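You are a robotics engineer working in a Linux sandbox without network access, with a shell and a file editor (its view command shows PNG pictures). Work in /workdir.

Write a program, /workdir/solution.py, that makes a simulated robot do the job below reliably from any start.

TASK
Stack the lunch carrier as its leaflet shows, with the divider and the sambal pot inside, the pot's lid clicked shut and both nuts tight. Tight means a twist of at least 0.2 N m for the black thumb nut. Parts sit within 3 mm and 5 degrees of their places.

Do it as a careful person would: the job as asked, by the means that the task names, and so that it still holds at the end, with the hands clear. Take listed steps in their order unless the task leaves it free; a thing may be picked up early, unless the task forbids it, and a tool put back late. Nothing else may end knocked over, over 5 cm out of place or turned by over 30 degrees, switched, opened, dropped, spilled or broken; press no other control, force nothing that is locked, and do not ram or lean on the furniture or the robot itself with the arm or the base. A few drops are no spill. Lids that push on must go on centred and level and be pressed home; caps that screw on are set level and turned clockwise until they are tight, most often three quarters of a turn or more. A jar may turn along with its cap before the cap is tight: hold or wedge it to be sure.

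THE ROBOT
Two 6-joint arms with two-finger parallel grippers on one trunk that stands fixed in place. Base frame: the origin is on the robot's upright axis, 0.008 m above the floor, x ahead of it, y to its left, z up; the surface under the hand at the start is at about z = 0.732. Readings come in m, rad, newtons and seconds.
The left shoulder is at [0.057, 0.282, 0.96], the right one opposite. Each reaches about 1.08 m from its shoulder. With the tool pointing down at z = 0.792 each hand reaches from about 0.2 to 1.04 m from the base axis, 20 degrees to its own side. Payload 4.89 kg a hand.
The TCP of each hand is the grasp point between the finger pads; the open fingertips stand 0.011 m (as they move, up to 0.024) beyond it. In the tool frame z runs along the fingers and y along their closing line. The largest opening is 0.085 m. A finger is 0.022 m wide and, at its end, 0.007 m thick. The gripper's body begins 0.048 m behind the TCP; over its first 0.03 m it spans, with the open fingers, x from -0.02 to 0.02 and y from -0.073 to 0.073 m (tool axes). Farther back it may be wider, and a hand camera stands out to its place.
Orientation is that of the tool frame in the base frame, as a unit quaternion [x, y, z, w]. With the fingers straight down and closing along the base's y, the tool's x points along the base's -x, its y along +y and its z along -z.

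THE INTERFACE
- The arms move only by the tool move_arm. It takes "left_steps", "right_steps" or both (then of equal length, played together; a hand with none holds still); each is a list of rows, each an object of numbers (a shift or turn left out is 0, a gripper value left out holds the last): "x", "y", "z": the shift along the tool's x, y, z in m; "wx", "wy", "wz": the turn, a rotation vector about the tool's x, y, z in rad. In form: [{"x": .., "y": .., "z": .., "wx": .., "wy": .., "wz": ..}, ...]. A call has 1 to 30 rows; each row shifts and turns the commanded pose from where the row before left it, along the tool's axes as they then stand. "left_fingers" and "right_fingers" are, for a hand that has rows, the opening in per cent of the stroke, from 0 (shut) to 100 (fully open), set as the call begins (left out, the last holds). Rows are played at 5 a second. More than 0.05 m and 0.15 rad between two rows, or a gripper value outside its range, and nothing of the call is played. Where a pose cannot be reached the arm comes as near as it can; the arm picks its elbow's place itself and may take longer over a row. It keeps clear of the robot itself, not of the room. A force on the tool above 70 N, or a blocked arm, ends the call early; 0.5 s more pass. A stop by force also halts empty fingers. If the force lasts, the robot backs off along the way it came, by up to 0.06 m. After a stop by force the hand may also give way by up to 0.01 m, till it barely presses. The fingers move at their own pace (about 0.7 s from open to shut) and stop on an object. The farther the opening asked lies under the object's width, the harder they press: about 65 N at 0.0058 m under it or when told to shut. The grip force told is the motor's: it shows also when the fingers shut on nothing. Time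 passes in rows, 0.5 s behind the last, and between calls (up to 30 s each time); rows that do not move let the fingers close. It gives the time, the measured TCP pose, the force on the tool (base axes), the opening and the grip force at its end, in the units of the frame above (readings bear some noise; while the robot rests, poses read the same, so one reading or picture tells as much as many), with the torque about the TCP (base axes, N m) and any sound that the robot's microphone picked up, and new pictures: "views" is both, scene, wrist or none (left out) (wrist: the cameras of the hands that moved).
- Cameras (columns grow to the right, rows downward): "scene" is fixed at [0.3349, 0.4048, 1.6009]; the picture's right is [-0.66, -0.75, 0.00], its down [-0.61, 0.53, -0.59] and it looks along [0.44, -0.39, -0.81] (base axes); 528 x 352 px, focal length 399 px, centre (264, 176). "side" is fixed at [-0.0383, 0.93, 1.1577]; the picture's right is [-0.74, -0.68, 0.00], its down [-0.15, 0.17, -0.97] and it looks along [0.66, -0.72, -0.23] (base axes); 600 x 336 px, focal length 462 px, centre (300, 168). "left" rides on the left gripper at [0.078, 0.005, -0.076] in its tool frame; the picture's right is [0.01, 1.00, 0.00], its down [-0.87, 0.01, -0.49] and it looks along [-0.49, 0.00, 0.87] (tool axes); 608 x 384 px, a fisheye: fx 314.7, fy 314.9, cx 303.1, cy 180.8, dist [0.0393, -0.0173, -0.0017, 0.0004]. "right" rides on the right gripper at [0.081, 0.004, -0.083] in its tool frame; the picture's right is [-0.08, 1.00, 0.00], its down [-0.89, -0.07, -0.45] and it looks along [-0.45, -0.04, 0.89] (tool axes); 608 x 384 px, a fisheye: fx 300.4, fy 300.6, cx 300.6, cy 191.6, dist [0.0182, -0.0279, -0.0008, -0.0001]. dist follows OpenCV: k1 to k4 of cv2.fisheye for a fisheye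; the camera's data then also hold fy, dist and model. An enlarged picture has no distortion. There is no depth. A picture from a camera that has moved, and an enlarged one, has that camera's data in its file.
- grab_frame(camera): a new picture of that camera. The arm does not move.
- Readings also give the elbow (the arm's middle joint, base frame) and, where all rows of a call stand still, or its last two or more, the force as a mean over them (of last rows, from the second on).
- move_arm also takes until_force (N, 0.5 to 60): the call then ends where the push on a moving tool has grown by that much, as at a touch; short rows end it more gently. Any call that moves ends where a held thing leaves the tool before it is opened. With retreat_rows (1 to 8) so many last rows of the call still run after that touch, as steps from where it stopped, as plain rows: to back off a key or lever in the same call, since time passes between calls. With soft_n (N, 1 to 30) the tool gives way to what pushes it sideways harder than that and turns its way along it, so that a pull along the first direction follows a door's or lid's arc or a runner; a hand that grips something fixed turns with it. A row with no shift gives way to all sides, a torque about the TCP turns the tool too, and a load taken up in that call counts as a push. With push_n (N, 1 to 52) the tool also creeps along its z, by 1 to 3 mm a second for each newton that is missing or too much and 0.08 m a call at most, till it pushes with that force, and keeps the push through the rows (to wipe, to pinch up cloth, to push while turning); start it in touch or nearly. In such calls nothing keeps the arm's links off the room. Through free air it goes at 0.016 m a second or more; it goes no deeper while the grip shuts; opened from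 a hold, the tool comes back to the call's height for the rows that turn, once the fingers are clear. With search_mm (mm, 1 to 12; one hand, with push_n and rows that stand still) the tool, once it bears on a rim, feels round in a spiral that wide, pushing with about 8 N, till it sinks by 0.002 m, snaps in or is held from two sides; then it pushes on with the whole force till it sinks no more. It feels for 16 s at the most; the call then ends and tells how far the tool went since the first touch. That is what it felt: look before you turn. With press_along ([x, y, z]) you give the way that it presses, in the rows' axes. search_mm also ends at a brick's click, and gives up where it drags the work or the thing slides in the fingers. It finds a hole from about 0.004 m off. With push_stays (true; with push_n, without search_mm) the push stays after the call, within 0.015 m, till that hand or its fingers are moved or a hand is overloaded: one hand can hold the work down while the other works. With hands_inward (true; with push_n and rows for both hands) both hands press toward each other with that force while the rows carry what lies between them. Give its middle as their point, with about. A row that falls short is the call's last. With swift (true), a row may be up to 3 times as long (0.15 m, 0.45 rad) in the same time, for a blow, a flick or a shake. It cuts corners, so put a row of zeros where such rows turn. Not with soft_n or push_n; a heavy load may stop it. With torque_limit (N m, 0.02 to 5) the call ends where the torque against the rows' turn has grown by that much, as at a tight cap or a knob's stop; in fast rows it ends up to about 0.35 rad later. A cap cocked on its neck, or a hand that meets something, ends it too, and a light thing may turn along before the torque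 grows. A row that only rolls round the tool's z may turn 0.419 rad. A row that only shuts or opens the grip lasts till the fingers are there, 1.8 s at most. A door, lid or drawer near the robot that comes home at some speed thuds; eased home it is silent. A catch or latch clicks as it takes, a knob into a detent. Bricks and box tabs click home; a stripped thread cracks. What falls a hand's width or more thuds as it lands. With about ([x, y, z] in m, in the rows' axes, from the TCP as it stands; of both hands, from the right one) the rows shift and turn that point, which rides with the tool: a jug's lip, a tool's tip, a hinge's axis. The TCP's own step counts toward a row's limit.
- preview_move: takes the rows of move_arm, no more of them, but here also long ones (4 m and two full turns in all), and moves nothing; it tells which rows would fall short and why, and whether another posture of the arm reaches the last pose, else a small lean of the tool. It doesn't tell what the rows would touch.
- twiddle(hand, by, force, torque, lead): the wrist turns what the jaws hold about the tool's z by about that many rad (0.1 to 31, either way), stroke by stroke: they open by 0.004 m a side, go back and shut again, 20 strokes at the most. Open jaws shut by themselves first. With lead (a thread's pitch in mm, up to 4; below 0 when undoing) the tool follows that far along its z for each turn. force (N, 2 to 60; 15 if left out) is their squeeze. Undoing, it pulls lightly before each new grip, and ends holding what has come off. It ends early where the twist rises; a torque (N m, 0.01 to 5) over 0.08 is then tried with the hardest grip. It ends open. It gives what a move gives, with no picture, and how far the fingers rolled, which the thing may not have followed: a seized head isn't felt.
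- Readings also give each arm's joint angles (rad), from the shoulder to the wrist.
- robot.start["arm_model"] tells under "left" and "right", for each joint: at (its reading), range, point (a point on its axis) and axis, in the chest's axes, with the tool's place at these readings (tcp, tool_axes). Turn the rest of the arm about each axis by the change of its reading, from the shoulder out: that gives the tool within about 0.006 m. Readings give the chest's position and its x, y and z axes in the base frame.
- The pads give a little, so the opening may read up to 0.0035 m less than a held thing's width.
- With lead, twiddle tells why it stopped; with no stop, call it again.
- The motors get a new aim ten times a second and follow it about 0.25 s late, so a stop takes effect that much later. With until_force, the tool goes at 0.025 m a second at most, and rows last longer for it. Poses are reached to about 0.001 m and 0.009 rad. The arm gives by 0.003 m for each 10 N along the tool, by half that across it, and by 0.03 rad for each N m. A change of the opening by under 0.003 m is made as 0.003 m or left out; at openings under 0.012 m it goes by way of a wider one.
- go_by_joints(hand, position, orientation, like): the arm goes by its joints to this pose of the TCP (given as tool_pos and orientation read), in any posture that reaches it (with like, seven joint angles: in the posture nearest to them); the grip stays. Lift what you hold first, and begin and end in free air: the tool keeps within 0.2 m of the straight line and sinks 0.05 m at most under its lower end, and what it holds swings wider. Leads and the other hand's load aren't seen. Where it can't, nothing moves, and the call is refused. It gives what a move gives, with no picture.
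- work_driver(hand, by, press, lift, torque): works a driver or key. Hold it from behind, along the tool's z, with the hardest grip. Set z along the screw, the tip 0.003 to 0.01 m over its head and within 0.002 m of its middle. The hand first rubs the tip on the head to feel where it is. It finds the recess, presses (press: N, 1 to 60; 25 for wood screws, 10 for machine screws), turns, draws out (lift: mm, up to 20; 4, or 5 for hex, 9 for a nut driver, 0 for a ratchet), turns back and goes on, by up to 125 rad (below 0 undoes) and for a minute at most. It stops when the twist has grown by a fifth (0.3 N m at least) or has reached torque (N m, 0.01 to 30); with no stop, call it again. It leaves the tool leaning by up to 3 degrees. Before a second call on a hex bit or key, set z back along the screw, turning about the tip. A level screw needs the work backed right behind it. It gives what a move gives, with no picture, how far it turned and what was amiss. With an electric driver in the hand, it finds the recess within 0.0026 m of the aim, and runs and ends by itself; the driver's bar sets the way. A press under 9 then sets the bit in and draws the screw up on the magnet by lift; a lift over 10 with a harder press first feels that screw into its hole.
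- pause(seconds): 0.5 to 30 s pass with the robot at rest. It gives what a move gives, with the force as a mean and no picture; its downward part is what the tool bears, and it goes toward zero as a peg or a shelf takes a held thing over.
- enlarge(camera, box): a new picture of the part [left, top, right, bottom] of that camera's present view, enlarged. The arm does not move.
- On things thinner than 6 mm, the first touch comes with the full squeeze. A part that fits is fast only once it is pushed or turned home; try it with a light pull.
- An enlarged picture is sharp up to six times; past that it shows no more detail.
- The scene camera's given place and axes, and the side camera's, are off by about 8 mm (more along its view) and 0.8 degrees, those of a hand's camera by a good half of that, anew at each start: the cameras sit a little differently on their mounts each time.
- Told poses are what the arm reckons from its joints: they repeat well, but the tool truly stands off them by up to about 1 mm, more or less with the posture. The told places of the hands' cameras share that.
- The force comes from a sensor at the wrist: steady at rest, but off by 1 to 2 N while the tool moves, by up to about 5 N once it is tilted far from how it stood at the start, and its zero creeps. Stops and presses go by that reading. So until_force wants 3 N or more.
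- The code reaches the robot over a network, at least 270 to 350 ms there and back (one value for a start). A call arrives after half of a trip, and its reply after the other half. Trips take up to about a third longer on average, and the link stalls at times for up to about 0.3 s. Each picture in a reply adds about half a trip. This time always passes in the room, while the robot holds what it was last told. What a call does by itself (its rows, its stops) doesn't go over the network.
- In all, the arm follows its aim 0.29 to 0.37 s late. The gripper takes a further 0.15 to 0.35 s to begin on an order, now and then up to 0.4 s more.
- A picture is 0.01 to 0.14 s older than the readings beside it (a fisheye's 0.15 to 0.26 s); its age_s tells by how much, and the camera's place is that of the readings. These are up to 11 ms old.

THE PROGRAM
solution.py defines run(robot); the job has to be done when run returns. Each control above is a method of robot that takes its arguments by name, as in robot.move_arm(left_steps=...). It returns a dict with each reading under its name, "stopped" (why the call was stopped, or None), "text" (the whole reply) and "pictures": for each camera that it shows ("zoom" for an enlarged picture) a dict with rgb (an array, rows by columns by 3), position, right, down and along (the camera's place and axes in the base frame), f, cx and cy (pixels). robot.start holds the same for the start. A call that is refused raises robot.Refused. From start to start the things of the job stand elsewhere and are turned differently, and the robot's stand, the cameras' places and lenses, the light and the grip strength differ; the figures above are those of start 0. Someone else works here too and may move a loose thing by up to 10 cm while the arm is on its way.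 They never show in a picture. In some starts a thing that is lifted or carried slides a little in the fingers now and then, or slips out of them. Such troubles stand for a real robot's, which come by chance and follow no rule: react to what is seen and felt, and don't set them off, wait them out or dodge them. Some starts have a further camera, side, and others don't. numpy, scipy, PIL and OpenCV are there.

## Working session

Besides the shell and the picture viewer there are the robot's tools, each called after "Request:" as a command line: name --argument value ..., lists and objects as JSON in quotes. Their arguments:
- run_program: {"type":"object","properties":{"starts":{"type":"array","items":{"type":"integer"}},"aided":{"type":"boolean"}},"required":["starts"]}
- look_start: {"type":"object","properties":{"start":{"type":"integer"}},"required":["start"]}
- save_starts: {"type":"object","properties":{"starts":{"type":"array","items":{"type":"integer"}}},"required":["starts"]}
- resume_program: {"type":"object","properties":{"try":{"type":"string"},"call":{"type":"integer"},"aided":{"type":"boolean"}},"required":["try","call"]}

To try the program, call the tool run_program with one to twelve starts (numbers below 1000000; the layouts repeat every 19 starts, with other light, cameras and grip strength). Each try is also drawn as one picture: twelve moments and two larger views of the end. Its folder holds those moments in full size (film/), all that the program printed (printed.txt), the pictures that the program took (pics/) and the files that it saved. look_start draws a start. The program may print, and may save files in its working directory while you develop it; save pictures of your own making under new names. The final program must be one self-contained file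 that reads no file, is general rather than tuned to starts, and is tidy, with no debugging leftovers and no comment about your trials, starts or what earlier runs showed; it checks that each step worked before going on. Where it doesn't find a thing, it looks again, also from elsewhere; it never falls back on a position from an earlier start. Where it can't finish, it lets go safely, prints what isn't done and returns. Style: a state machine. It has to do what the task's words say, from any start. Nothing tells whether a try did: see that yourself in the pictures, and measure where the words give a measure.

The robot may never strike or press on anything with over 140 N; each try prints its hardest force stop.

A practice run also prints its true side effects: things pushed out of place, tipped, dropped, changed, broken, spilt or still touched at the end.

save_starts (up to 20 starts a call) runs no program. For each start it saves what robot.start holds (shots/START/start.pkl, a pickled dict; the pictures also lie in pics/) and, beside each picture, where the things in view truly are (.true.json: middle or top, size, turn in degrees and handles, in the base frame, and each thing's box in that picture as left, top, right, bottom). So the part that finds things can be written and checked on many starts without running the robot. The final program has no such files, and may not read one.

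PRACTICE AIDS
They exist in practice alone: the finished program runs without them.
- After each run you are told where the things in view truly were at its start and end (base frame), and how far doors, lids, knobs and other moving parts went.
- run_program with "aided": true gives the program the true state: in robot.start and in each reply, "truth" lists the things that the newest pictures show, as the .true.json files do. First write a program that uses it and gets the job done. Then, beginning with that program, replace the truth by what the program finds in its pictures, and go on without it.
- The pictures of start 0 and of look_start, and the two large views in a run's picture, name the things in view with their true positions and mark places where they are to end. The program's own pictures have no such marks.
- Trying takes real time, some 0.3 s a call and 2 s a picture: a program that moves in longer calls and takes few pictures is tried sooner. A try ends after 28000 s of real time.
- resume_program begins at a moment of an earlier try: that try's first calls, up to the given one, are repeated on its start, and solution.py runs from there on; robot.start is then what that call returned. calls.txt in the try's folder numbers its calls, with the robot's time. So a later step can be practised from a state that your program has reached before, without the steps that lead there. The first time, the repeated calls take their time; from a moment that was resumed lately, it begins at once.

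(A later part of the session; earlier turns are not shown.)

```bash
cd /workdir; cat > /tmp/a.py <<'E'
import json,glob
T={}
for s in range(20):
    d={}
    for f in glob.glob(f'shots/{s}/pics/*.true.json'):
        j=json.load(open(f))
        for t in (j if isinstance(j,list) else j.get('things')):
            t=dict(t); t.pop('box',None)
            d[json.dumps(t)]=t
    for t in d.values(): T.setdefault(t['name'],[]).append((s,t))
for n,l in T.items():
    print(n)
    for s,t in l:
        t=dict(t);t.pop('name')
        print('  ',s,*t.values())
E
python3 /tmp/a.py
```

```text
green tin
   0 [0.782, 0.053, 0.82] [0.156, 0.122, 0.177] -163.0 0 [0.732, 0.909]
   1 [0.626, 0.101, 0.836] [0.157, 0.123, 0.178] -99.0 0 [0.747, 0.925]
   2 [0.771, 0.032, 0.843] [0.169, 0.132, 0.192] -107.0 0 [0.747, 0.938]
   3 [0.695, 0.03, 0.827] [0.162, 0.127, 0.184] -61.0 0 [0.735, 0.919]
   4 [0.775, 0.032, 0.829] [0.167, 0.131, 0.189] 13.0 0 [0.734, 0.923]
   5 [0.742, 0.056, 0.828] [0.171, 0.134, 0.195] 87.0 0 [0.73, 0.925]
   6 [0.784, -0.062, 0.843] [0.165, 0.129, 0.187] 167.0 0 [0.75, 0.937]
   7 [0.668, 0.025, 0.833] [0.173, 0.135, 0.196] -98.0 0 [0.735, 0.931]
   8 [0.727, 0.029, 0.832] [0.153, 0.12, 0.174] 25.0 0 [0.745, 0.919]
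   9 [0.73, 0.043, 0.835] [0.172, 0.135, 0.195] -173.0 0 [0.737, 0.932]
   10 [0.748, -0.045, 0.826] [0.15, 0.118, 0.17] 53.0 0 [0.741, 0.911]
   11 [0.83, -0.03, 0.842] [0.169, 0.132, 0.191] -51.0 0 [0.746, 0.938]
   12 [0.736, 0.059, 0.841] [0.174, 0.136, 0.197] 87.0 0 [0.742, 0.94]
   13 [0.767, 0.045, 0.836] [0.158, 0.124, 0.179] -117.0 0 [0.747, 0.926]
   14 [0.611, 0.052, 0.824] [0.157, 0.123, 0.178] -78.0 0 [0.735, 0.913]
   15 [0.811, -0.006, 0.822] [0.156, 0.122, 0.177] 62.0 0 [0.734, 0.911]
   16 [0.772, 0.076, 0.838] [0.161, 0.126, 0.183] 93.0 0 [0.746, 0.929]
   17 [0.715, 0.008, 0.843] [0.172, 0.135, 0.196] -107.0 0 [0.745, 0.94]
   18 [0.813, 0.059, 0.837] [0.172, 0.135, 0.195] -163.0 0 [0.739, 0.935]
   19 [0.782, 0.053, 0.82] [0.156, 0.122, 0.177] -163.0 0 [0.732, 0.909]
blue divider
   0 [0.999, -0.291, 0.762] [0.003, 0.112, 0.041] 117.0 0 [0.742, 0.783]
   1 [0.77, -0.272, 0.778] [0.003, 0.112, 0.042] 100.0 0 [0.757, 0.798]
   2 [0.846, -0.4, 0.78] [0.003, 0.121, 0.045] 90.0 0 [0.757, 0.802]
   3 [0.771, -0.344, 0.766] [0.003, 0.116, 0.043] 98.0 0 [0.745, 0.788]
   4 [0.889, -0.357, 0.767] [0.003, 0.119, 0.044] 99.0 0 [0.744, 0.789]
   5 [0.873, -0.358, 0.764] [0.003, 0.123, 0.045] 98.0 0 [0.741, 0.786]
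   6 [0.712, -0.476, 0.782] [0.003, 0.118, 0.044] 69.0 0 [0.76, 0.804]
   7 [0.813, -0.324, 0.768] [0.003, 0.124, 0.046] -79.0 0 [0.745, 0.791]
   8 [0.813, -0.262, 0.775] [0.003, 0.11, 0.041] 95.0 0 [0.754, 0.795]
   9 [0.828, -0.293, 0.771] [0.003, 0.123, 0.046] 92.0 0 [0.748, 0.794]
   10 [0.917, -0.368, 0.77] [0.003, 0.107, 0.04] 81.0 0 [0.75, 0.79]
   11 [0.974, -0.34, 0.779] [0.003, 0.121, 0.045] 112.0 0 [0.757, 0.802]
   12 [0.817, -0.338, 0.776] [0.003, 0.124, 0.046] 92.0 0 [0.753, 0.799]
   13 [0.88, -0.299, 0.778] [0.003, 0.113, 0.042] 103.0 0 [0.757, 0.798]
   14 [0.742, -0.351, 0.765] [0.003, 0.112, 0.042] 108.0 0 [0.744, 0.786]
   15 [0.826, -0.329, 0.764] [0.003, 0.112, 0.041] 105.0 0 [0.743, 0.785]
   16 [0.864, -0.311, 0.778] [0.003, 0.115, 0.043] 103.0 0 [0.756, 0.799]
   17 [0.742, -0.351, 0.778] [0.003, 0.123, 0.046] 90.0 0 [0.755, 0.801]
   18 [0.922, -0.31, 0.773] [0.003, 0.123, 0.046] 105.0 0 [0.75, 0.796]
   19 [0.999, -0.291, 0.762] [0.003, 0.112, 0.041] 117.0 0 [0.742, 0.783]
yellow tin
   0 [0.63, 0.248, 0.77] [0.163, 0.122, 0.056] -141.0 0 [0.742, 0.798]
   1 [0.498, 0.371, 0.785] [0.164, 0.123, 0.056] -137.0 0 [0.757, 0.813]
   2 [0.679, 0.278, 0.786] [0.176, 0.132, 0.06] 109.0 0 [0.756, 0.816]
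   3 [0.671, 0.296, 0.773] [0.169, 0.127, 0.058] -136.0 0 [0.744, 0.802]
   4 [0.56, 0.288, 0.774] [0.174, 0.131, 0.06] -7.0 0 [0.745, 0.804]
   5 [0.606, 0.253, 0.772] [0.179, 0.134, 0.061] 45.0 0 [0.741, 0.802]
   6 [0.657, 0.189, 0.79] [0.172, 0.129, 0.059] -71.0 0 [0.76, 0.82]
   7 [0.735, 0.327, 0.775] [0.18, 0.135, 0.062] 153.0 0 [0.744, 0.806]
   8 [0.706, 0.33, 0.783] [0.16, 0.12, 0.055] 172.0 0 [0.755, 0.81]
   9 [0.763, 0.37, 0.778] [0.179, 0.135, 0.061] 98.0 0 [0.747, 0.809]
   10 [0.853, 0.222, 0.777] [0.156, 0.118, 0.054] -147.0 0 [0.751, 0.804]
   11 [0.81, 0.316, 0.786] [0.176, 0.132, 0.06] 159.0 0 [0.756, 0.816]
   12 [0.771, 0.333, 0.784] [0.181, 0.136, 0.062] -18.0 0 [0.753, 0.815]
   13 [0.54, 0.252, 0.786] [0.164, 0.124, 0.056] 68.0 0 [0.758, 0.814]
   14 [0.528, 0.276, 0.773] [0.164, 0.123, 0.056] -30.0 0 [0.744, 0.801]
   15 [0.674, 0.286, 0.771] [0.163, 0.122, 0.056] -171.0 0 [0.743, 0.799]
   16 [0.593, 0.268, 0.785] [0.168, 0.126, 0.058] 121.0 0 [0.756, 0.814]
   17 [0.548, 0.286, 0.783] [0.18, 0.135, 0.062] 21.0 7 [0.739, 0.826]
   18 [0.776, 0.327, 0.781] [0.179, 0.135, 0.062] 154.0 0 [0.75, 0.812]
   19 [0.63, 0.248, 0.77] [0.163, 0.122, 0.056] -141.0 0 [0.742, 0.798]
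sambal pot
   0 [0.684, -0.034, 0.747] [0.04, 0.04, 0.03] -163.0 0 [0.732, 0.762]
   1 [0.479, -0.011, 0.762] [0.041, 0.041, 0.03] -71.0 0 [0.747, 0.777]
   2 [0.658, 0.013, 0.763] [0.044, 0.044, 0.032] -82.0 0 [0.747, 0.779]
   3 [0.503, -0.09, 0.75] [0.042, 0.042, 0.031] -52.0 0 [0.735, 0.766]
   4 [0.566, -0.065, 0.75] [0.043, 0.043, 0.032] -66.0 0 [0.734, 0.766]
   5 [0.628, -0.102, 0.752] [0.044, 0.044, 0.033] 95.0 16 [0.729, 0.775]
   6 [0.606, -0.127, 0.765] [0.043, 0.043, 0.032] 60.0 0 [0.75, 0.781]
   7 [0.57, -0.048, 0.751] [0.045, 0.045, 0.033] -127.0 0 [0.735, 0.768]
   8 [0.578, 0.06, 0.759] [0.04, 0.04, 0.029] 151.0 0 [0.745, 0.774]
   9 [0.534, 0.145, 0.754] [0.044, 0.044, 0.033] -87.0 0 [0.737, 0.77]
   10 [0.652, -0.139, 0.755] [0.039, 0.039, 0.029] 109.0 0 [0.741, 0.769]
   11 [0.679, -0.007, 0.763] [0.044, 0.044, 0.032] 21.0 0 [0.746, 0.779]
   12 [0.591, -0.025, 0.759] [0.045, 0.045, 0.033] 144.0 0 [0.742, 0.776]
   13 [0.604, 0.008, 0.762] [0.041, 0.041, 0.03] 115.0 0 [0.747, 0.777]
   14 [0.504, -0.024, 0.75] [0.041, 0.041, 0.03] 107.0 0 [0.735, 0.765]
   15 [0.572, 0.04, 0.749] [0.04, 0.04, 0.03] -91.0 0 [0.734, 0.763]
   16 [0.572, -0.042, 0.762] [0.042, 0.042, 0.031] 157.0 0 [0.746, 0.777]
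   17 [0.505, -0.09, 0.761] [0.045, 0.045, 0.033] 137.0 0 [0.745, 0.778]
   18 [0.604, 0.066, 0.756] [0.045, 0.045, 0.033] -15.0 0 [0.739, 0.772]
   19 [0.684, -0.034, 0.747] [0.04, 0.04, 0.03] -163.0 0 [0.732, 0.762]
red tin
   0 [0.842, 0.27, 0.77] [0.163, 0.122, 0.056] -117.0 0 [0.742, 0.798]
   1 [0.679, 0.423, 0.785] [0.164, 0.123, 0.056] -80.0 0 [0.757, 0.813]
   2 [0.839, 0.276, 0.786] [0.176, 0.132, 0.06] -29.0 0 [0.756, 0.816]
   3 [0.507, 0.231, 0.773] [0.169, 0.127, 0.058] 83.0 0 [0.744, 0.802]
   4 [0.752, 0.255, 0.774] [0.174, 0.131, 0.06] 174.0 0 [0.745, 0.804]
   5 [0.824, 0.31, 0.772] [0.179, 0.134, 0.061] -15.0 0 [0.741, 0.802]
   6 [0.865, 0.164, 0.79] [0.172, 0.129, 0.059] -87.0 0 [0.76, 0.82]
   7 [0.548, 0.253, 0.775] [0.18, 0.135, 0.062] -31.0 0 [0.744, 0.806]
   8 [0.509, 0.284, 0.783] [0.16, 0.12, 0.055] 134.0 0 [0.755, 0.81]
   9 [0.555, 0.341, 0.778] [0.179, 0.135, 0.061] -168.0 0 [0.747, 0.809]
   10 [0.665, 0.284, 0.777] [0.156, 0.118, 0.054] -151.0 0 [0.751, 0.804]
   11 [0.621, 0.188, 0.786] [0.176, 0.132, 0.06] -153.0 0 [0.756, 0.816]
   12 [0.636, 0.264, 0.784] [0.181, 0.136, 0.062] -60.0 0 [0.753, 0.815]
   13 [0.751, 0.308, 0.786] [0.164, 0.124, 0.056] -78.0 0 [0.758, 0.814]
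   14 [0.681, 0.305, 0.773] [0.164, 0.123, 0.056] -98.0 0 [0.744, 0.801]
   15 [0.856, 0.271, 0.771] [0.163, 0.122, 0.056] -13.0 0 [0.743, 0.799]
   16 [0.797, 0.342, 0.785] [0.168, 0.126, 0.058] -119.0 0 [0.756, 0.814]
   17 [0.771, 0.254, 0.785] [0.18, 0.135, 0.062] -127.0 0 [0.755, 0.816]
   18 [0.569, 0.29, 0.781] [0.179, 0.135, 0.062] 62.0 0 [0.75, 0.812]
   19 [0.842, 0.27, 0.77] [0.163, 0.122, 0.056] -117.0 0 [0.742, 0.798]
green lid
   0 [0.959, -0.171, 0.754] [0.163, 0.122, 0.025] -59.0 0 [0.742, 0.767]
   1 [0.743, -0.104, 0.769] [0.164, 0.123, 0.025] -50.0 0 [0.757, 0.782]
   2 [0.845, -0.233, 0.771] [0.176, 0.132, 0.027] 75.0 0 [0.757, 0.784]
   3 [0.761, -0.237, 0.758] [0.169, 0.127, 0.026] -127.0 0 [0.745, 0.771]
   4 [0.833, -0.18, 0.758] [0.174, 0.131, 0.027] 54.0 0 [0.744, 0.771]
   5 [0.839, -0.164, 0.755] [0.179, 0.134, 0.027] 145.0 0 [0.741, 0.768]
   6 [0.75, -0.32, 0.773] [0.172, 0.129, 0.026] 12.0 0 [0.76, 0.786]
   7 [0.785, -0.18, 0.759] [0.18, 0.135, 0.028] 93.0 0 [0.745, 0.773]
   8 [0.805, -0.166, 0.766] [0.16, 0.12, 0.025] 13.0 0 [0.754, 0.779]
   9 [0.777, -0.161, 0.762] [0.179, 0.135, 0.028] 1.0 0 [0.748, 0.776]
   10 [0.92, -0.25, 0.762] [0.156, 0.118, 0.024] 40.0 0 [0.75, 0.774]
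   11 [0.946, -0.236, 0.77] [0.176, 0.132, 0.027] -21.0 0 [0.757, 0.784]
   12 [0.825, -0.159, 0.767] [0.181, 0.136, 0.028] 38.0 0 [0.753, 0.781]
   13 [0.857, -0.149, 0.769] [0.164, 0.124, 0.025] -10.0 0 [0.757, 0.782]
   14 [0.773, -0.201, 0.757] [0.164, 0.123, 0.025] -143.0 0 [0.744, 0.77]
   15 [0.783, -0.197, 0.756] [0.163, 0.122, 0.025] -164.0 0 [0.743, 0.768]
   16 [0.851, -0.137, 0.769] [0.168, 0.126, 0.026] -65.0 0 [0.756, 0.782]
   17 [0.726, -0.211, 0.769] [0.18, 0.135, 0.028] 110.0 0 [0.755, 0.783]
   18 [0.907, -0.178, 0.764] [0.179, 0.135, 0.028] 64.0 0 [0.75, 0.778]
   19 [0.959, -0.171, 0.754] [0.163, 0.122, 0.025] -59.0 0 [0.742, 0.767]
carrying handle
   0 [0.862, -0.191, 0.768] [0.167, 0.022, 0.054] 123.0 0 [0.742, 0.795]
   1 [0.613, -0.126, 0.784] [0.168, 0.022, 0.054] -75.0 0 [0.757, 0.811]
   2 [0.741, -0.328, 0.786] [0.18, 0.024, 0.058] 96.0 0 [0.757, 0.815]
   3 [0.632, -0.205, 0.773] [0.173, 0.023, 0.056] 87.0 0 [0.745, 0.801]
   4 [0.738, -0.23, 0.773] [0.178, 0.024, 0.058] 118.0 0 [0.744, 0.802]
   5 [0.716, -0.218, 0.771] [0.183, 0.024, 0.059] 105.0 0 [0.741, 0.8]
   6 [0.65, -0.279, 0.788] [0.176, 0.023, 0.057] 61.0 0 [0.76, 0.817]
   7 [0.557, -0.177, 0.772] [0.184, 0.025, 0.06] 40.0 5 [0.735, 0.81]
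   8 [0.669, -0.167, 0.781] [0.164, 0.022, 0.053] 102.0 0 [0.754, 0.807]
   9 [0.656, -0.176, 0.778] [0.183, 0.024, 0.059] -72.0 0 [0.748, 0.807]
   10 [0.805, -0.264, 0.776] [0.16, 0.021, 0.052] -114.0 0 [0.75, 0.802]
   11 [0.832, -0.255, 0.786] [0.18, 0.024, 0.058] 112.0 0 [0.757, 0.815]
   12 [0.714, -0.173, 0.783] [0.185, 0.025, 0.06] 104.0 0 [0.753, 0.813]
   13 [0.757, -0.193, 0.784] [0.168, 0.022, 0.055] 129.0 0 [0.757, 0.811]
   14 [0.648, -0.197, 0.771] [0.167, 0.022, 0.054] 102.0 0 [0.744, 0.799]
   15 [0.678, -0.237, 0.77] [0.167, 0.022, 0.054] 101.0 0 [0.743, 0.797]
   16 [0.715, -0.156, 0.784] [0.172, 0.023, 0.056] 86.0 0 [0.756, 0.812]
   17 [0.616, -0.236, 0.785] [0.184, 0.024, 0.06] 128.0 0 [0.755, 0.815]
   18 [0.703, -0.167, 0.78] [0.184, 0.024, 0.059] -169.0 0 [0.75, 0.809]
   19 [0.862, -0.191, 0.768] [0.167, 0.022, 0.054] 123.0 0 [0.742, 0.795]
orange lid
   0 [0.812, -0.226, 0.747] [0.043, 0.043, 0.012] 141.0 0 [0.742, 0.753]
   1 [0.638, -0.283, 0.763] [0.044, 0.044, 0.012] 79.0 0 [0.757, 0.768]
   2 [0.646, -0.243, 0.763] [0.047, 0.047, 0.012] -174.0 0 [0.757, 0.77]
   3 [0.563, -0.207, 0.751] [0.045, 0.045, 0.012] 69.0 0 [0.745, 0.757]
   4 [0.671, -0.255, 0.751] [0.046, 0.046, 0.012] -24.0 0 [0.744, 0.757]
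   5 [0.671, -0.236, 0.747] [0.048, 0.048, 0.013] 2.0 0 [0.741, 0.754]
   6 [0.564, -0.267, 0.766] [0.046, 0.046, 0.012] 67.0 0 [0.76, 0.772]
   7 [0.709, -0.315, 0.752] [0.048, 0.048, 0.013] 179.0 0 [0.745, 0.758]
   8 [0.621, -0.237, 0.76] [0.043, 0.043, 0.011] 49.0 0 [0.754, 0.766]
   9 [0.579, -0.237, 0.754] [0.048, 0.048, 0.013] 36.0 0 [0.748, 0.761]
   10 [0.758, -0.257, 0.756] [0.042, 0.042, 0.011] 118.0 0 [0.75, 0.761]
   11 [0.772, -0.272, 0.763] [0.047, 0.047, 0.012] 20.0 0 [0.757, 0.769]
   12 [0.626, -0.141, 0.76] [0.048, 0.048, 0.013] 107.0 0 [0.753, 0.766]
   13 [0.655, -0.165, 0.762] [0.044, 0.044, 0.012] -153.0 0 [0.757, 0.768]
   14 [0.577, -0.179, 0.75] [0.044, 0.044, 0.012] 29.0 0 [0.744, 0.756]
   15 [0.622, -0.251, 0.749] [0.043, 0.043, 0.012] 126.0 0 [0.743, 0.755]
   16 [0.643, -0.144, 0.762] [0.045, 0.045, 0.012] 43.0 0 [0.756, 0.768]
   17 [0.525, -0.286, 0.762] [0.048, 0.048, 0.013] 131.0 0 [0.755, 0.768]
   18 [0.71, -0.257, 0.756] [0.048, 0.048, 0.013] -44.0 0 [0.75, 0.763]
   19 [0.812, -0.226, 0.747] [0.043, 0.043, 0.012] 141.0 0 [0.742, 0.753]
black thumb nut
   0 [0.86, -0.267, 0.749] [0.027, 0.027, 0.014] -28.0 0 [0.742, 0.756]
   0 [0.73, -0.378, 0.739] [0.027, 0.027, 0.014] 11.0 0 [0.732, 0.746]
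   1 [0.463, -0.266, 0.754] [0.027, 0.027, 0.015] 102.0 0 [0.747, 0.762]
   1 [0.462, -0.21, 0.754] [0.027, 0.027, 0.015] 103.0 0 [0.747, 0.762]
   2 [0.583, -0.349, 0.755] [0.029, 0.029, 0.016] 27.0 0 [0.747, 0.762]
   2 [0.631, -0.361, 0.765] [0.029, 0.029, 0.016] 129.0 0 [0.757, 0.773]
   3 [0.518, -0.327, 0.742] [0.028, 0.028, 0.015] -86.0 0 [0.735, 0.75]
   3 [0.587, -0.263, 0.752] [0.028, 0.028, 0.015] 94.0 0 [0.745, 0.76]
   4 [0.576, -0.29, 0.742] [0.029, 0.029, 0.015] -55.0 0 [0.734, 0.75]
   4 [0.669, -0.39, 0.752] [0.029, 0.029, 0.015] -112.0 0 [0.744, 0.76]
   5 [0.6, -0.341, 0.738] [0.03, 0.03, 0.016] -86.0 0 [0.73, 0.746]
   5 [0.735, -0.339, 0.749] [0.03, 0.03, 0.016] -174.0 0 [0.741, 0.757]
   6 [0.55, -0.315, 0.768] [0.028, 0.028, 0.015] -165.0 0 [0.76, 0.775]
   6 [0.53, -0.419, 0.768] [0.028, 0.028, 0.015] -153.0 0 [0.76, 0.775]
   7 [0.592, -0.29, 0.753] [0.03, 0.03, 0.016] -149.0 0 [0.745, 0.761]
   7 [0.512, -0.321, 0.743] [0.03, 0.03, 0.016] -36.0 0 [0.735, 0.751]
   8 [0.68, -0.273, 0.761] [0.027, 0.027, 0.014] -13.0 0 [0.754, 0.768]
   8 [0.599, -0.29, 0.752] [0.027, 0.027, 0.014] -6.0 0 [0.745, 0.759]
   9 [0.556, -0.335, 0.745] [0.03, 0.03, 0.016] 25.0 0 [0.737, 0.753]
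   9 [0.523, -0.281, 0.745] [0.03, 0.03, 0.016] 112.0 0 [0.737, 0.753]
   10 [0.68, -0.318, 0.748] [0.026, 0.026, 0.014] 74.0 0 [0.741, 0.755]
   10 [0.793, -0.359, 0.757] [0.026, 0.026, 0.014] -91.0 0 [0.75, 0.764]
   11 [0.856, -0.375, 0.765] [0.029, 0.029, 0.016] 52.0 0 [0.757, 0.773]
   11 [0.714, -0.347, 0.754] [0.029, 0.029, 0.016] 157.0 0 [0.746, 0.762]
   12 [0.568, -0.356, 0.75] [0.03, 0.03, 0.016] -5.0 0 [0.742, 0.758]
   12 [0.607, -0.245, 0.761] [0.03, 0.03, 0.016] -154.0 0 [0.753, 0.769]
   13 [0.632, -0.274, 0.754] [0.027, 0.027, 0.015] -165.0 0 [0.747, 0.761]
   13 [0.704, -0.331, 0.764] [0.027, 0.027, 0.015] 41.0 0 [0.757, 0.771]
   14 [0.625, -0.312, 0.752] [0.027, 0.027, 0.015] -82.0 0 [0.744, 0.759]
   14 [0.486, -0.266, 0.742] [0.027, 0.027, 0.015] -45.0 0 [0.735, 0.749]
   15 [0.535, -0.245, 0.741] [0.027, 0.027, 0.014] -76.0 0 [0.734, 0.748]
   15 [0.589, -0.32, 0.741] [0.027, 0.027, 0.014] 81.0 0 [0.734, 0.748]
   16 [0.729, -0.311, 0.764] [0.028, 0.028, 0.015] -108.0 0 [0.756, 0.771]
   16 [0.612, -0.263, 0.754] [0.028, 0.028, 0.015] 32.0 0 [0.746, 0.761]
   17 [0.618, -0.356, 0.763] [0.03, 0.03, 0.016] -132.0 0 [0.755, 0.771]
   17 [0.46, -0.332, 0.753] [0.03, 0.03, 0.016] 18.0 0 [0.745, 0.761]
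   18 [0.646, -0.348, 0.747] [0.03, 0.03, 0.016] -35.0 0 [0.739, 0.755]
   18 [0.792, -0.357, 0.758] [0.03, 0.03, 0.016] -143.0 0 [0.75, 0.766]
   19 [0.86, -0.267, 0.749] [0.027, 0.027, 0.014] -28.0 0 [0.742, 0.756]
   19 [0.73, -0.378, 0.739] [0.027, 0.027, 0.014] 11.0 0 [0.732, 0.746]
tin board
   0 [0.777, 0.281, 0.737] [0.212, 0.3, 0.01] -93.0 0 [0.732, 0.742]
   1 [0.603, 0.386, 0.752] [0.198, 0.302, 0.01] -79.0 0 [0.747, 0.757]
   2 [0.767, 0.259, 0.751] [0.207, 0.275, 0.009] -84.0 0 [0.747, 0.756]
   3 [0.583, 0.273, 0.739] [0.202, 0.287, 0.009] -70.0 0 [0.735, 0.744]
   4 [0.684, 0.26, 0.739] [0.214, 0.305, 0.01] -82.0 0 [0.734, 0.745]
   5 [0.739, 0.282, 0.736] [0.22, 0.298, 0.011] -84.0 0 [0.73, 0.741]
   6 [0.796, 0.164, 0.755] [0.195, 0.303, 0.011] -101.0 0 [0.75, 0.76]
   7 [0.678, 0.276, 0.739] [0.218, 0.279, 0.01] -71.0 0 [0.735, 0.744]
   8 [0.628, 0.297, 0.75] [0.21, 0.275, 0.011] -82.0 0 [0.745, 0.755]
   9 [0.682, 0.372, 0.742] [0.223, 0.269, 0.01] -76.0 0 [0.737, 0.747]
   10 [0.762, 0.212, 0.746] [0.212, 0.301, 0.01] -87.0 0 [0.741, 0.751]
   11 [0.741, 0.227, 0.751] [0.207, 0.296, 0.009] -73.0 0 [0.746, 0.756]
   12 [0.702, 0.305, 0.748] [0.213, 0.278, 0.011] -71.0 0 [0.742, 0.753]
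   13 [0.671, 0.29, 0.752] [0.222, 0.304, 0.011] -78.0 0 [0.747, 0.758]
   14 [0.6, 0.306, 0.74] [0.226, 0.302, 0.01] -81.0 0 [0.735, 0.744]
   15 [0.77, 0.268, 0.739] [0.227, 0.298, 0.01] -94.0 0 [0.734, 0.743]
   16 [0.725, 0.307, 0.751] [0.208, 0.296, 0.01] -81.0 0 [0.746, 0.756]
   17 [0.709, 0.237, 0.75] [0.216, 0.279, 0.01] -95.0 0 [0.745, 0.755]
   18 [0.706, 0.279, 0.745] [0.214, 0.283, 0.011] -72.0 0 [0.739, 0.75]
   19 [0.777, 0.281, 0.737] [0.212, 0.3, 0.01] -93.0 0 [0.732, 0.742]
lid board
   0 [0.916, -0.217, 0.743] [0.27, 0.279, 0.023] -69.0 0 [0.732, 0.755]
   1 [0.669, -0.167, 0.759] [0.271, 0.281, 0.023] -75.0 0 [0.747, 0.77]
   2 [0.761, -0.297, 0.759] [0.292, 0.302, 0.025] -89.0 0 [0.747, 0.772]
   3 [0.687, -0.242, 0.747] [0.281, 0.291, 0.024] -82.0 0 [0.735, 0.759]
   4 [0.774, -0.257, 0.747] [0.288, 0.298, 0.025] -73.0 0 [0.734, 0.759]
   5 [0.778, -0.24, 0.743] [0.296, 0.307, 0.025] -77.0 0 [0.73, 0.756]
   6 [0.682, -0.342, 0.762] [0.285, 0.295, 0.024] -103.0 0 [0.75, 0.774]
   7 [0.716, -0.222, 0.747] [0.298, 0.309, 0.026] -78.0 0 [0.735, 0.76]
   8 [0.739, -0.199, 0.756] [0.265, 0.275, 0.023] -74.0 0 [0.745, 0.767]
   9 [0.71, -0.22, 0.75] [0.297, 0.307, 0.025] -72.0 0 [0.737, 0.763]
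   10 [0.846, -0.292, 0.752] [0.259, 0.268, 0.022] -85.0 0 [0.741, 0.763]
   11 [0.879, -0.273, 0.759] [0.291, 0.302, 0.025] -75.0 0 [0.746, 0.771]
   12 [0.738, -0.22, 0.755] [0.3, 0.311, 0.026] -88.0 0 [0.742, 0.768]
   13 [0.792, -0.221, 0.759] [0.273, 0.282, 0.023] -77.0 0 [0.747, 0.77]
   14 [0.687, -0.256, 0.746] [0.271, 0.281, 0.023] -90.0 0 [0.735, 0.758]
   15 [0.744, -0.261, 0.745] [0.27, 0.279, 0.023] -79.0 0 [0.734, 0.757]
   16 [0.782, -0.202, 0.758] [0.278, 0.288, 0.024] -75.0 0 [0.746, 0.77]
   17 [0.649, -0.269, 0.758] [0.298, 0.308, 0.026] -75.0 0 [0.745, 0.77]
   18 [0.834, -0.236, 0.752] [0.297, 0.308, 0.025] -73.0 0 [0.739, 0.765]
checked tea towel
   0 [0.735, 0.608, 0.754] [[0.605, 0.562, 0.733], [0.688, 0.503, 0.735], [0.842, 0.658, 0.754], [0.793, 0.708, 0.733]] 0.807 [[0.698, 0.675, 0.733], [0.813, 0.686, 0.733], [0.746, 0.548, 0.733], [0.605, 0.562, 0.733]] 0.21
   3 [0.619, 0.585, 0.757] [[0.483, 0.557, 0.736], [0.558, 0.487, 0.738], [0.731, 0.62, 0.757], [0.689, 0.676, 0.736]] 0.809 [[0.59, 0.656, 0.736], [0.706, 0.651, 0.736], [0.621, 0.524, 0.736], [0.483, 0.557, 0.736]] 0.21
   4 [0.642, 0.572, 0.757] [[0.509, 0.533, 0.735], [0.59, 0.47, 0.738], [0.751, 0.618, 0.757], [0.704, 0.669, 0.735]] 0.809 [[0.607, 0.641, 0.735], [0.723, 0.647, 0.735], [0.65, 0.512, 0.735], [0.509, 0.533, 0.735]] 0.21
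   7 [0.703, 0.586, 0.757] [[0.566, 0.566, 0.736], [0.637, 0.492, 0.738], [0.818, 0.614, 0.757], [0.779, 0.672, 0.736]] 0.809 [[0.679, 0.659, 0.736], [0.794, 0.647, 0.736], [0.702, 0.525, 0.736], [0.566, 0.566, 0.736]] 0.21
   10 [0.725, 0.528, 0.763] [[0.592, 0.486, 0.742], [0.675, 0.424, 0.744], [0.833, 0.575, 0.763], [0.785, 0.625, 0.742]] 0.816 [[0.689, 0.596, 0.742], [0.804, 0.603, 0.742], [0.734, 0.467, 0.742], [0.592, 0.486, 0.742]] 0.21
   11 [0.672, 0.524, 0.769] [[0.544, 0.472, 0.747], [0.63, 0.417, 0.75], [0.777, 0.579, 0.769], [0.726, 0.626, 0.747]] 0.821 [[0.632, 0.589, 0.747], [0.746, 0.605, 0.747], [0.686, 0.464, 0.747], [0.544, 0.472, 0.747]] 0.21
   12 [0.718, 0.603, 0.765] [[0.581, 0.582, 0.743], [0.652, 0.508, 0.746], [0.832, 0.632, 0.765], [0.793, 0.69, 0.743]] 0.817 [[0.693, 0.675, 0.743], [0.808, 0.665, 0.743], [0.717, 0.542, 0.743], [0.581, 0.582, 0.743]] 0.21
   13 [0.642, 0.595, 0.769] [[0.509, 0.554, 0.748], [0.591, 0.492, 0.75], [0.75, 0.642, 0.769], [0.702, 0.693, 0.748]] 0.822 [[0.606, 0.663, 0.748], [0.721, 0.67, 0.748], [0.65, 0.535, 0.748], [0.509, 0.554, 0.748]] 0.21
   14 [0.625, 0.582, 0.757] [[0.489, 0.553, 0.736], [0.565, 0.484, 0.738], [0.737, 0.618, 0.757], [0.695, 0.674, 0.736]] 0.809 [[0.596, 0.653, 0.736], [0.711, 0.649, 0.736], [0.628, 0.521, 0.736], [0.489, 0.553, 0.736]] 0.21
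lunch carrier leaflet
   3 [0.917, 0.054, 0.867] [0.42, 0.193, 0.265] -85.0 0 [0.735, 1.0]
   4 [0.987, 0.071, 0.867] [0.42, 0.193, 0.265] -80.0 0 [0.734, 1.0]
   7 [0.97, 0.039, 0.867] [0.42, 0.193, 0.265] -89.0 0 [0.735, 1.0]
   13 [0.993, 0.099, 0.88] [0.42, 0.193, 0.265] -79.0 0 [0.747, 1.012]
   14 [0.928, 0.054, 0.867] [0.42, 0.193, 0.265] -85.0 0 [0.735, 1.0]
```

```bash
mkdir -p /workdir/dev && cd /workdir && cat > dev/base0.py <<'E'
import numpy as np, cv2, json, pickle
from scipy.spatial.transform import Rotation as Rot
def down(yaw=0., pitch=0.):
    """fingers down; yaw about base z; pitch>0 tips the fingers ahead"""
    R0=np.diag([-1.,1,-1])
    return Rot.from_euler('z',yaw).as_matrix()@Rot.from_euler('y',-pitch).as_matrix()@R0
class B:
    def __init__(s,robot):
        s.r=robot; s.last=robot.start; s.T={}; s.upd(robot.start)
    def upd(s,o):
        if 'left_tool_pos' in o: s.last=o
        t=o.get('truth')
        if t:
            th=t['things'] if isinstance(t,dict) else t
            n=0
            for x in th:
                k=x['name']
                if 'nut' in k: k+=str(n); n+=1
                s.T[k]=x
        return o
    def pose(s,h):
        return np.array(s.last[h+'_tool_pos']),Rot.from_quat(s.last[h+'_orientation']).as_matrix()
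    def rows(s,p0,R0,p1,R1,step=0.04,ang=0.13):
        rv=Rot.from_matrix(R0.T@R1).as_rotvec()
        n=max(1,int(np.ceil(np.linalg.norm(p1-p0)/step)),int(np.ceil(np.linalg.norm(rv)/ang)))
        out=[];R=R0
        for i in range(n):
            d=R.T@(p1-p0)/n
            out.append(dict(x=d[0],y=d[1],z=d[2],wx=rv[0]/n,wy=rv[1]/n,wz=rv[2]/n))
            R=R@Rot.from_rotvec(rv/n).as_matrix()
        return [{k:float(v) for k,v in r.items()} for r in out]
    def go(s,h,p,R=None,step=0.04,fingers=None,**kw):
        p0,R0=s.pose(h)
        if R is None: R=R0
        rows=s.rows(p0,R0,np.array(p,float),R,step)
        if fingers is not None: kw[h+'_fingers']=fingers
        for i in range(0,len(rows),30):
            o=s.upd(s.r.move_arm(**{h+'_steps':rows[i:i+30]},**kw))
            if o['stopped']: print('stopped',o['stopped']);break
        return o
def project(c,P):
    d=np.array(P)-c['position']
    x,y,z=d@c['right'],d@c['down'],d@c['along']
    if c.get('model')=='fisheye':
        r=np.hypot(x,y);th=np.arctan2(r,z);k=c['dist']
        td=th*(1+k[0]*th**2+k[1]*th**4+k[2]*th**6+k[3]*th**8)
        return np.array([c['cx']+c['f']*td*x/r,c['cy']+c['fy']*td*y/r])
    return np.array([c['cx']+c['f']*x/z,c['cy']+c['f']*y/z])
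def save(n,c):
    cv2.imwrite(n+'.png',c['rgb'][...,::-1]); pickle.dump(c,open(n+'.pkl','wb'))
E
cat dev/base0.py > solution.py; cat >> solution.py <<'E'
def run(robot):
    b=B(robot)
    print(json.dumps(robot.start['truth'])[:1500])
    def look(h,name,P,size,yaw=0,pitch=0,dist=0.22):
        R=down(yaw,pitch)
        cam=np.array([0.08,0.004,-0.08]); al=np.array([-0.35,0,0.937])
        b.go(h,np.array(P)-R@(cam+al*dist),R)
        c=robot.grab_frame(camera=h)['pictures'][h]
        u=project(c,P); w=size/dist*c['f']/2
        o=robot.enlarge(camera=h,box=[int(max(0,u[0]-w)),int(max(0,u[1]-w)),int(min(608,u[0]+w)),int(min(384,u[1]+w))])
        z=o['pictures']['zoom']; save(name,z); print(name,w,{k:(v if k!='rgb' else v.shape) for k,v in z.items()}, o['text'][:200], list(o.keys()))
    T=dict(b.T)
    look('left','leaf',[1.08,0.1,0.87],0.5,0,0.6,0.4)
    look('left','yel',T['yellow tin']['centre'],0.18,dist=.25)
    look('left','red',T['red tin']['centre'],0.18,dist=.25)
    b.go('left',[0.7,0.25,1.0])
    look('left','green',T['green tin']['centre'],0.22,dist=.30)
    b.go('left',[0.55,0.25,1.0])
    look('left','green2',T['green tin']['centre'],0.22,yaw=-0.8,pitch=0.6,dist=.33)
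    b.go('left',[0.6,0.35,1.05],down())
    look('right','lid',T['green lid']['centre'],0.18,dist=.25)
    look('right','div',T['blue divider']['centre'],0.14,dist=.22)
    look('right','han',T['carrying handle']['centre'],0.19,dist=.25)
    look('right','olid',T['orange lid']['centre'],0.07,dist=.2)
    look('right','nut',T['black thumb nut1']['centre'],0.05,dist=.2)
    b.go('right',[0.6,-0.15,0.95],down())
    look('right','pot',T['sambal pot']['centre'],0.07,dist=.3)
    o=robot.move_arm(right_steps=[{}],views='both'); print(o['text'])
E
```

```text
(no output)
```

Request:
run_program --starts '[0]' --aided true

```text
start 0: the program ran to its end; ended at 48 s after 38 calls; force stops 0; side effects: none; picture: runs/002_start0/film.png
truly, at the start (base frame, m): green tin middle [0.782, 0.053, 0.82], turned -163.0 degrees; blue divider middle [0.999, -0.291, 0.762], turned 117.0 degrees; yellow tin middle [0.63, 0.248, 0.77], turned -141.0 degrees; sambal pot middle [0.684, -0.034, 0.747], turned -163.0 degrees; red tin middle [0.842, 0.27, 0.77], turned -117.0 degrees; green lid middle [0.959, -0.171, 0.754], turned -59.0 degrees; carrying handle middle [0.862, -0.191, 0.768], turned 123.0 degrees; orange lid middle [0.812, -0.226, 0.747], turned 141.0 degrees; black thumb nut middle [0.86, -0.267, 0.749], turned -28.0 degrees; black thumb nut middle [0.73, -0.378, 0.739], turned 11.0 degrees; tin board middle [0.777, 0.281, 0.737], turned -93.0 degrees; lid board middle [0.916, -0.217, 0.743], turned -69.0 degrees; checked tea towel middle [0.735, 0.608, 0.754], its own corners [[0.698, 0.675, 0.733], [0.813, 0.686, 0.733], [0.746, 0.548, 0.733], [0.605, 0.562, 0.733]], 21% lying open
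truly, at the end (base frame, m): green tin middle [0.782, 0.053, 0.82], turned -163.0 degrees; blue divider middle [0.999, -0.291, 0.762], turned 117.0 degrees; yellow tin middle [0.63, 0.248, 0.77], turned -141.0 degrees; sambal pot middle [0.684, -0.034, 0.747], turned -163.0 degrees; red tin middle [0.842, 0.27, 0.77], turned -117.0 degrees; green lid middle [0.959, -0.171, 0.754], turned -59.0 degrees; carrying handle middle [0.862, -0.191, 0.768], turned 123.0 degrees; orange lid middle [0.812, -0.226, 0.747], turned 141.0 degrees; black thumb nut middle [0.86, -0.267, 0.749], turned -28.0 degrees; black thumb nut middle [0.73, -0.378, 0.739], turned 11.0 degrees; tin board middle [0.777, 0.281, 0.737], turned -93.0 degrees; lid board middle [0.916, -0.217, 0.743], turned -69.0 degrees; checked tea towel middle [0.735, 0.608, 0.754], its own corners [[0.698, 0.675, 0.733], [0.813, 0.686, 0.733], [0.746, 0.548, 0.733], [0.605, 0.562, 0.733]], 21% lying open
n 114.15199999999999 {'position': array([ 0.7729, -0.1917,  1.0046]), 'right': array([0.08  , 0.9968, 0.0013]), 'down': array([ 0.8898, -0.072 ,  0.4507]), 'along': array([ 0.4494, -0.035 , -0.8927]), 'f': 697.6, 'cx': 278.7, 'cy': 399.6, 'age_s': 0.193, 'rgb': (608, 608, 3)} 2.32 times; it has an f, cx and cy of its own ['stopped', 'text', '2.32 times; it has an f, cx and cy of its own', 'truth', 'pictures']
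olid 52.57 {'position': array([ 0.7413, -0.2267,  0.9378]), 'right': array([ 0.0798,  0.9968, -0.0054]), 'down': array([ 0.893 , -0.069 ,  0.4447]), 'along': array([ 0.4429, -0.0403, -0.8957]), 'f': 1659.6, 'cx': 243.0, 'cy': 495.5, 'age_s': 0.214, 'rgb': (608, 608, 3)} 5.52 times; it has an f, cx and cy of its own ['stopped', 'text', '5.52 times; it has an f, cx and cy of its own', 'truth', 'pictures']
nut 37.55 {'position': array([ 0.658 , -0.3781,  0.9281]), 'right': array([ 0.0793,  0.9968, -0.0026]), 'down': array([ 0.8921, -0.0699,  0.4465]), 'along': array([ 0.4449, -0.0378, -0.8948]), 'f': 2268.1, 'cx': 234.4, 'cy': 536.9, 'age_s': 0.196, 'rgb': (608, 608, 3)} 7.55 times; it has an f, cx and cy of its own ['stopped', 'text', '7.55 times; it has an f, cx and cy of its own', 'truth', 'pictures']
pot 35.04666666666667 {'position': array([ 0.5782, -0.0347,  1.0316]), 'right': array([0.0819, 0.9966, 0.0037]), 'down': array([ 0.8912, -0.0749,  0.4473]), 'along': array([ 0.4461, -0.0334, -0.8944]), 'f': 2268.1, 'cx': 246.6, 'cy': 563.7, 'age_s': 0.204, 'rgb': (608, 608, 3)} 7.55 times; it has an f, cx and cy of its own ['stopped', 'text', '7.55 times; it has an f, cx and cy of its own', 'truth', 'pictures']
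time: 47.8
left_tool_pos: [0.6013, 0.3503, 1.0504]
left_orientation: [0.004, 1.0, 0.0, -0.001]
left_force: [0.0, 0.0, 0.2]
left_mean force: [-0.11, 0.07, 0.06]
left_wrist_torque: [0.0, 0.0, 0.0]
left_opening: 0.0853
left_grasp_force: 0.0
left_joint angles: [-0.12, 0.113, 0.0, 1.689, 1.801, 1.571, -0.129]
left_elbow: [0.1078, 0.4189, 1.382]
right_tool_pos: [0.6593, -0.0375, 0.9486]
right_orientation: [0.001, 1.0, 0.002, 0.0]
right_force: [0.4, 0.3, -0.1]
right_mean force: [0.23, 0.27, 0.04]
right_wrist_torque: [-0.05, 0.06, -0.02]
right_opening: 0.0853
right_grasp_force: 0.0
right_joint angles: [0.377, 0.564, 0.0, 1.342, 1.908, 1.567, 0.379]
right_elbow: [0.2692, -0.3301, 1.319]
right joints allow a turn about the tool's z of: [2.618, -3.316]
chest position: [-0.0001, -0.0001, 0.9599]
chest axes: [[1.0, 0.0, 0.0], [0.0, 1.0, 0.0], [0.0, 0.0, 1.0]]
```

```bash
cd /workdir/runs/002_start0; ls . pics; head -c 600 printed.txt; head -5 calls.txt
```

```text
.:
calls.txt
div.pkl
div.png
film
film.png
green.pkl
green.png
green2.pkl
green2.png
han.pkl
han.png
leaf.pkl
leaf.png
lid.pkl
lid.png
nut.pkl
nut.png
olid.pkl
olid.png
pics
pot.pkl
pot.png
printed.txt
red.pkl
red.png
solution.py
yel.pkl
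yel.png

pics:
000_left.json
000_left.png
000_right.json
000_right.png
000_scene.json
000_scene.png
000_side.json
000_side.png
002_left.json
002_left.png
003_zoom.json
003_zoom.png
006_left.json
006_left.png
007_zoom.json
007_zoom.png
009_left.json
009_left.png
010_zoom.json
010_zoom.png
014_left.json
014_left.png
015_zoom.json
015_zoom.png
019_left.json
019_left.png
020_zoom.json
020_zoom.png
024_right.json
024_right.png
025_zoom.json
025_zoom.png
027_right.json
027_right.png
029_zoom.json
029_zoom.png
031_right.json
031_right.png
032_zoom.json
032_zoom.png
035_right.json
035_right.png
036_zoom.json
036_zoom.png
038_right.json
038_right.png
039_zoom.json
039_zoom.png
043_right.json
043_right.png
044_zoom.json
044_zoom.png
045_right.json
045_right.png
045_scene.json
045_scene.png
[{"name": "green tin", "centre": [0.782, 0.053, 0.82], "size": [0.156, 0.122, 0.177], "yaw": -163.0, "tilt": 0, "foot_top_z": [0.732, 0.909]}, {"name": "blue divider", "centre": [0.999, -0.291, 0.762], "size": [0.003, 0.112, 0.041], "yaw": 117.0, "tilt": 0, "foot_top_z": [0.742, 0.783]}, {"name": "yellow tin", "centre": [0.63, 0.248, 0.77], "size": [0.163, 0.122, 0.056], "yaw": -141.0, "tilt": 0, "foot_top_z": [0.742, 0.798]}, {"name": "sambal pot", "centre": [0.684, -0.034, 0.747], "size": [0.04, 0.04, 0.03], "yaw": -163.0, "tilt": 0, "foot_top_z": [0.732, 0.762]}, {"name": "red tin", "centre1 2.3 s move_arm
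2 2.6 s grab_frame
3 3.2 s enlarge
4 6.2 s move_arm
5 6.5 s grab_frame
```

View /workdir/runs/002_start0/leaf.png

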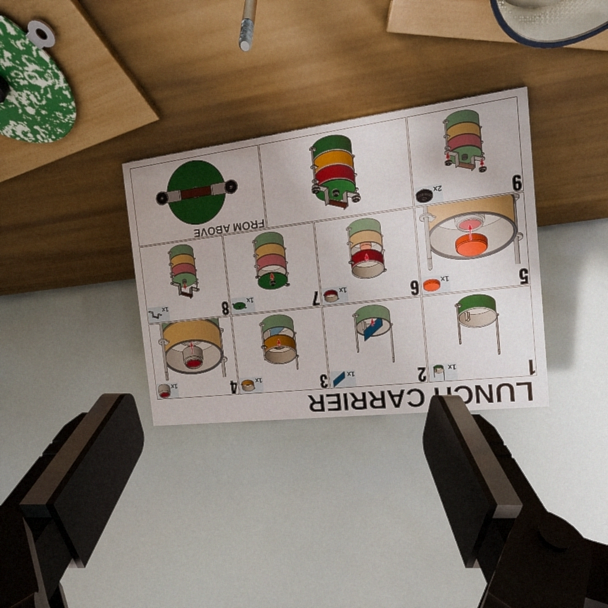

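```bash
cd /workdir; cat > dev/mont.py <<'E'
import sys,cv2,numpy as np
def mont(ims,out,cols=3,w=500,h=None,labels=None):
    L=[]
    for i,im in enumerate(ims):
        if isinstance(im,str): im=cv2.imread(im)
        if h is None: h=int(w*im.shape[0]/im.shape[1])
        s=min(w/im.shape[1],h/im.shape[0]); r=cv2.resize(im,None,fx=s,fy=s,interpolation=cv2.INTER_AREA if s<1 else cv2.INTER_CUBIC)[:h,:w]
        t=np.zeros((h,w,3),np.uint8); t[:r.shape[0],:r.shape[1]]=r
        if labels: cv2.putText(t,str(labels[i]),(3,14),0,0.5,(0,0,0),3);cv2.putText(t,str(labels[i]),(3,14),0,0.5,(0,255,255),1)
        L.append(t)
    while len(L)%cols: L.append(np.zeros_like(L[0]))
    cv2.imwrite(out,np.vstack([np.hstack(L[i:i+cols]) for i in range(0,len(L),cols)]))
if __name__=='__main__':
    mont(sys.argv[4:],sys.argv[1],int(sys.argv[2]),int(sys.argv[3]),labels=[a.split('/')[-1] for a in sys.argv[4:]])
E
cd runs/002_start0; python3 ../../dev/mont.py /tmp/m1.png 2 608 green.png green2.png yel.png red.png;  python3 ../../dev/mont.py /tmp/m2.png 3 500 lid.png div.png han.png olid.png nut.png pot.png
```

```text
(no output)
```

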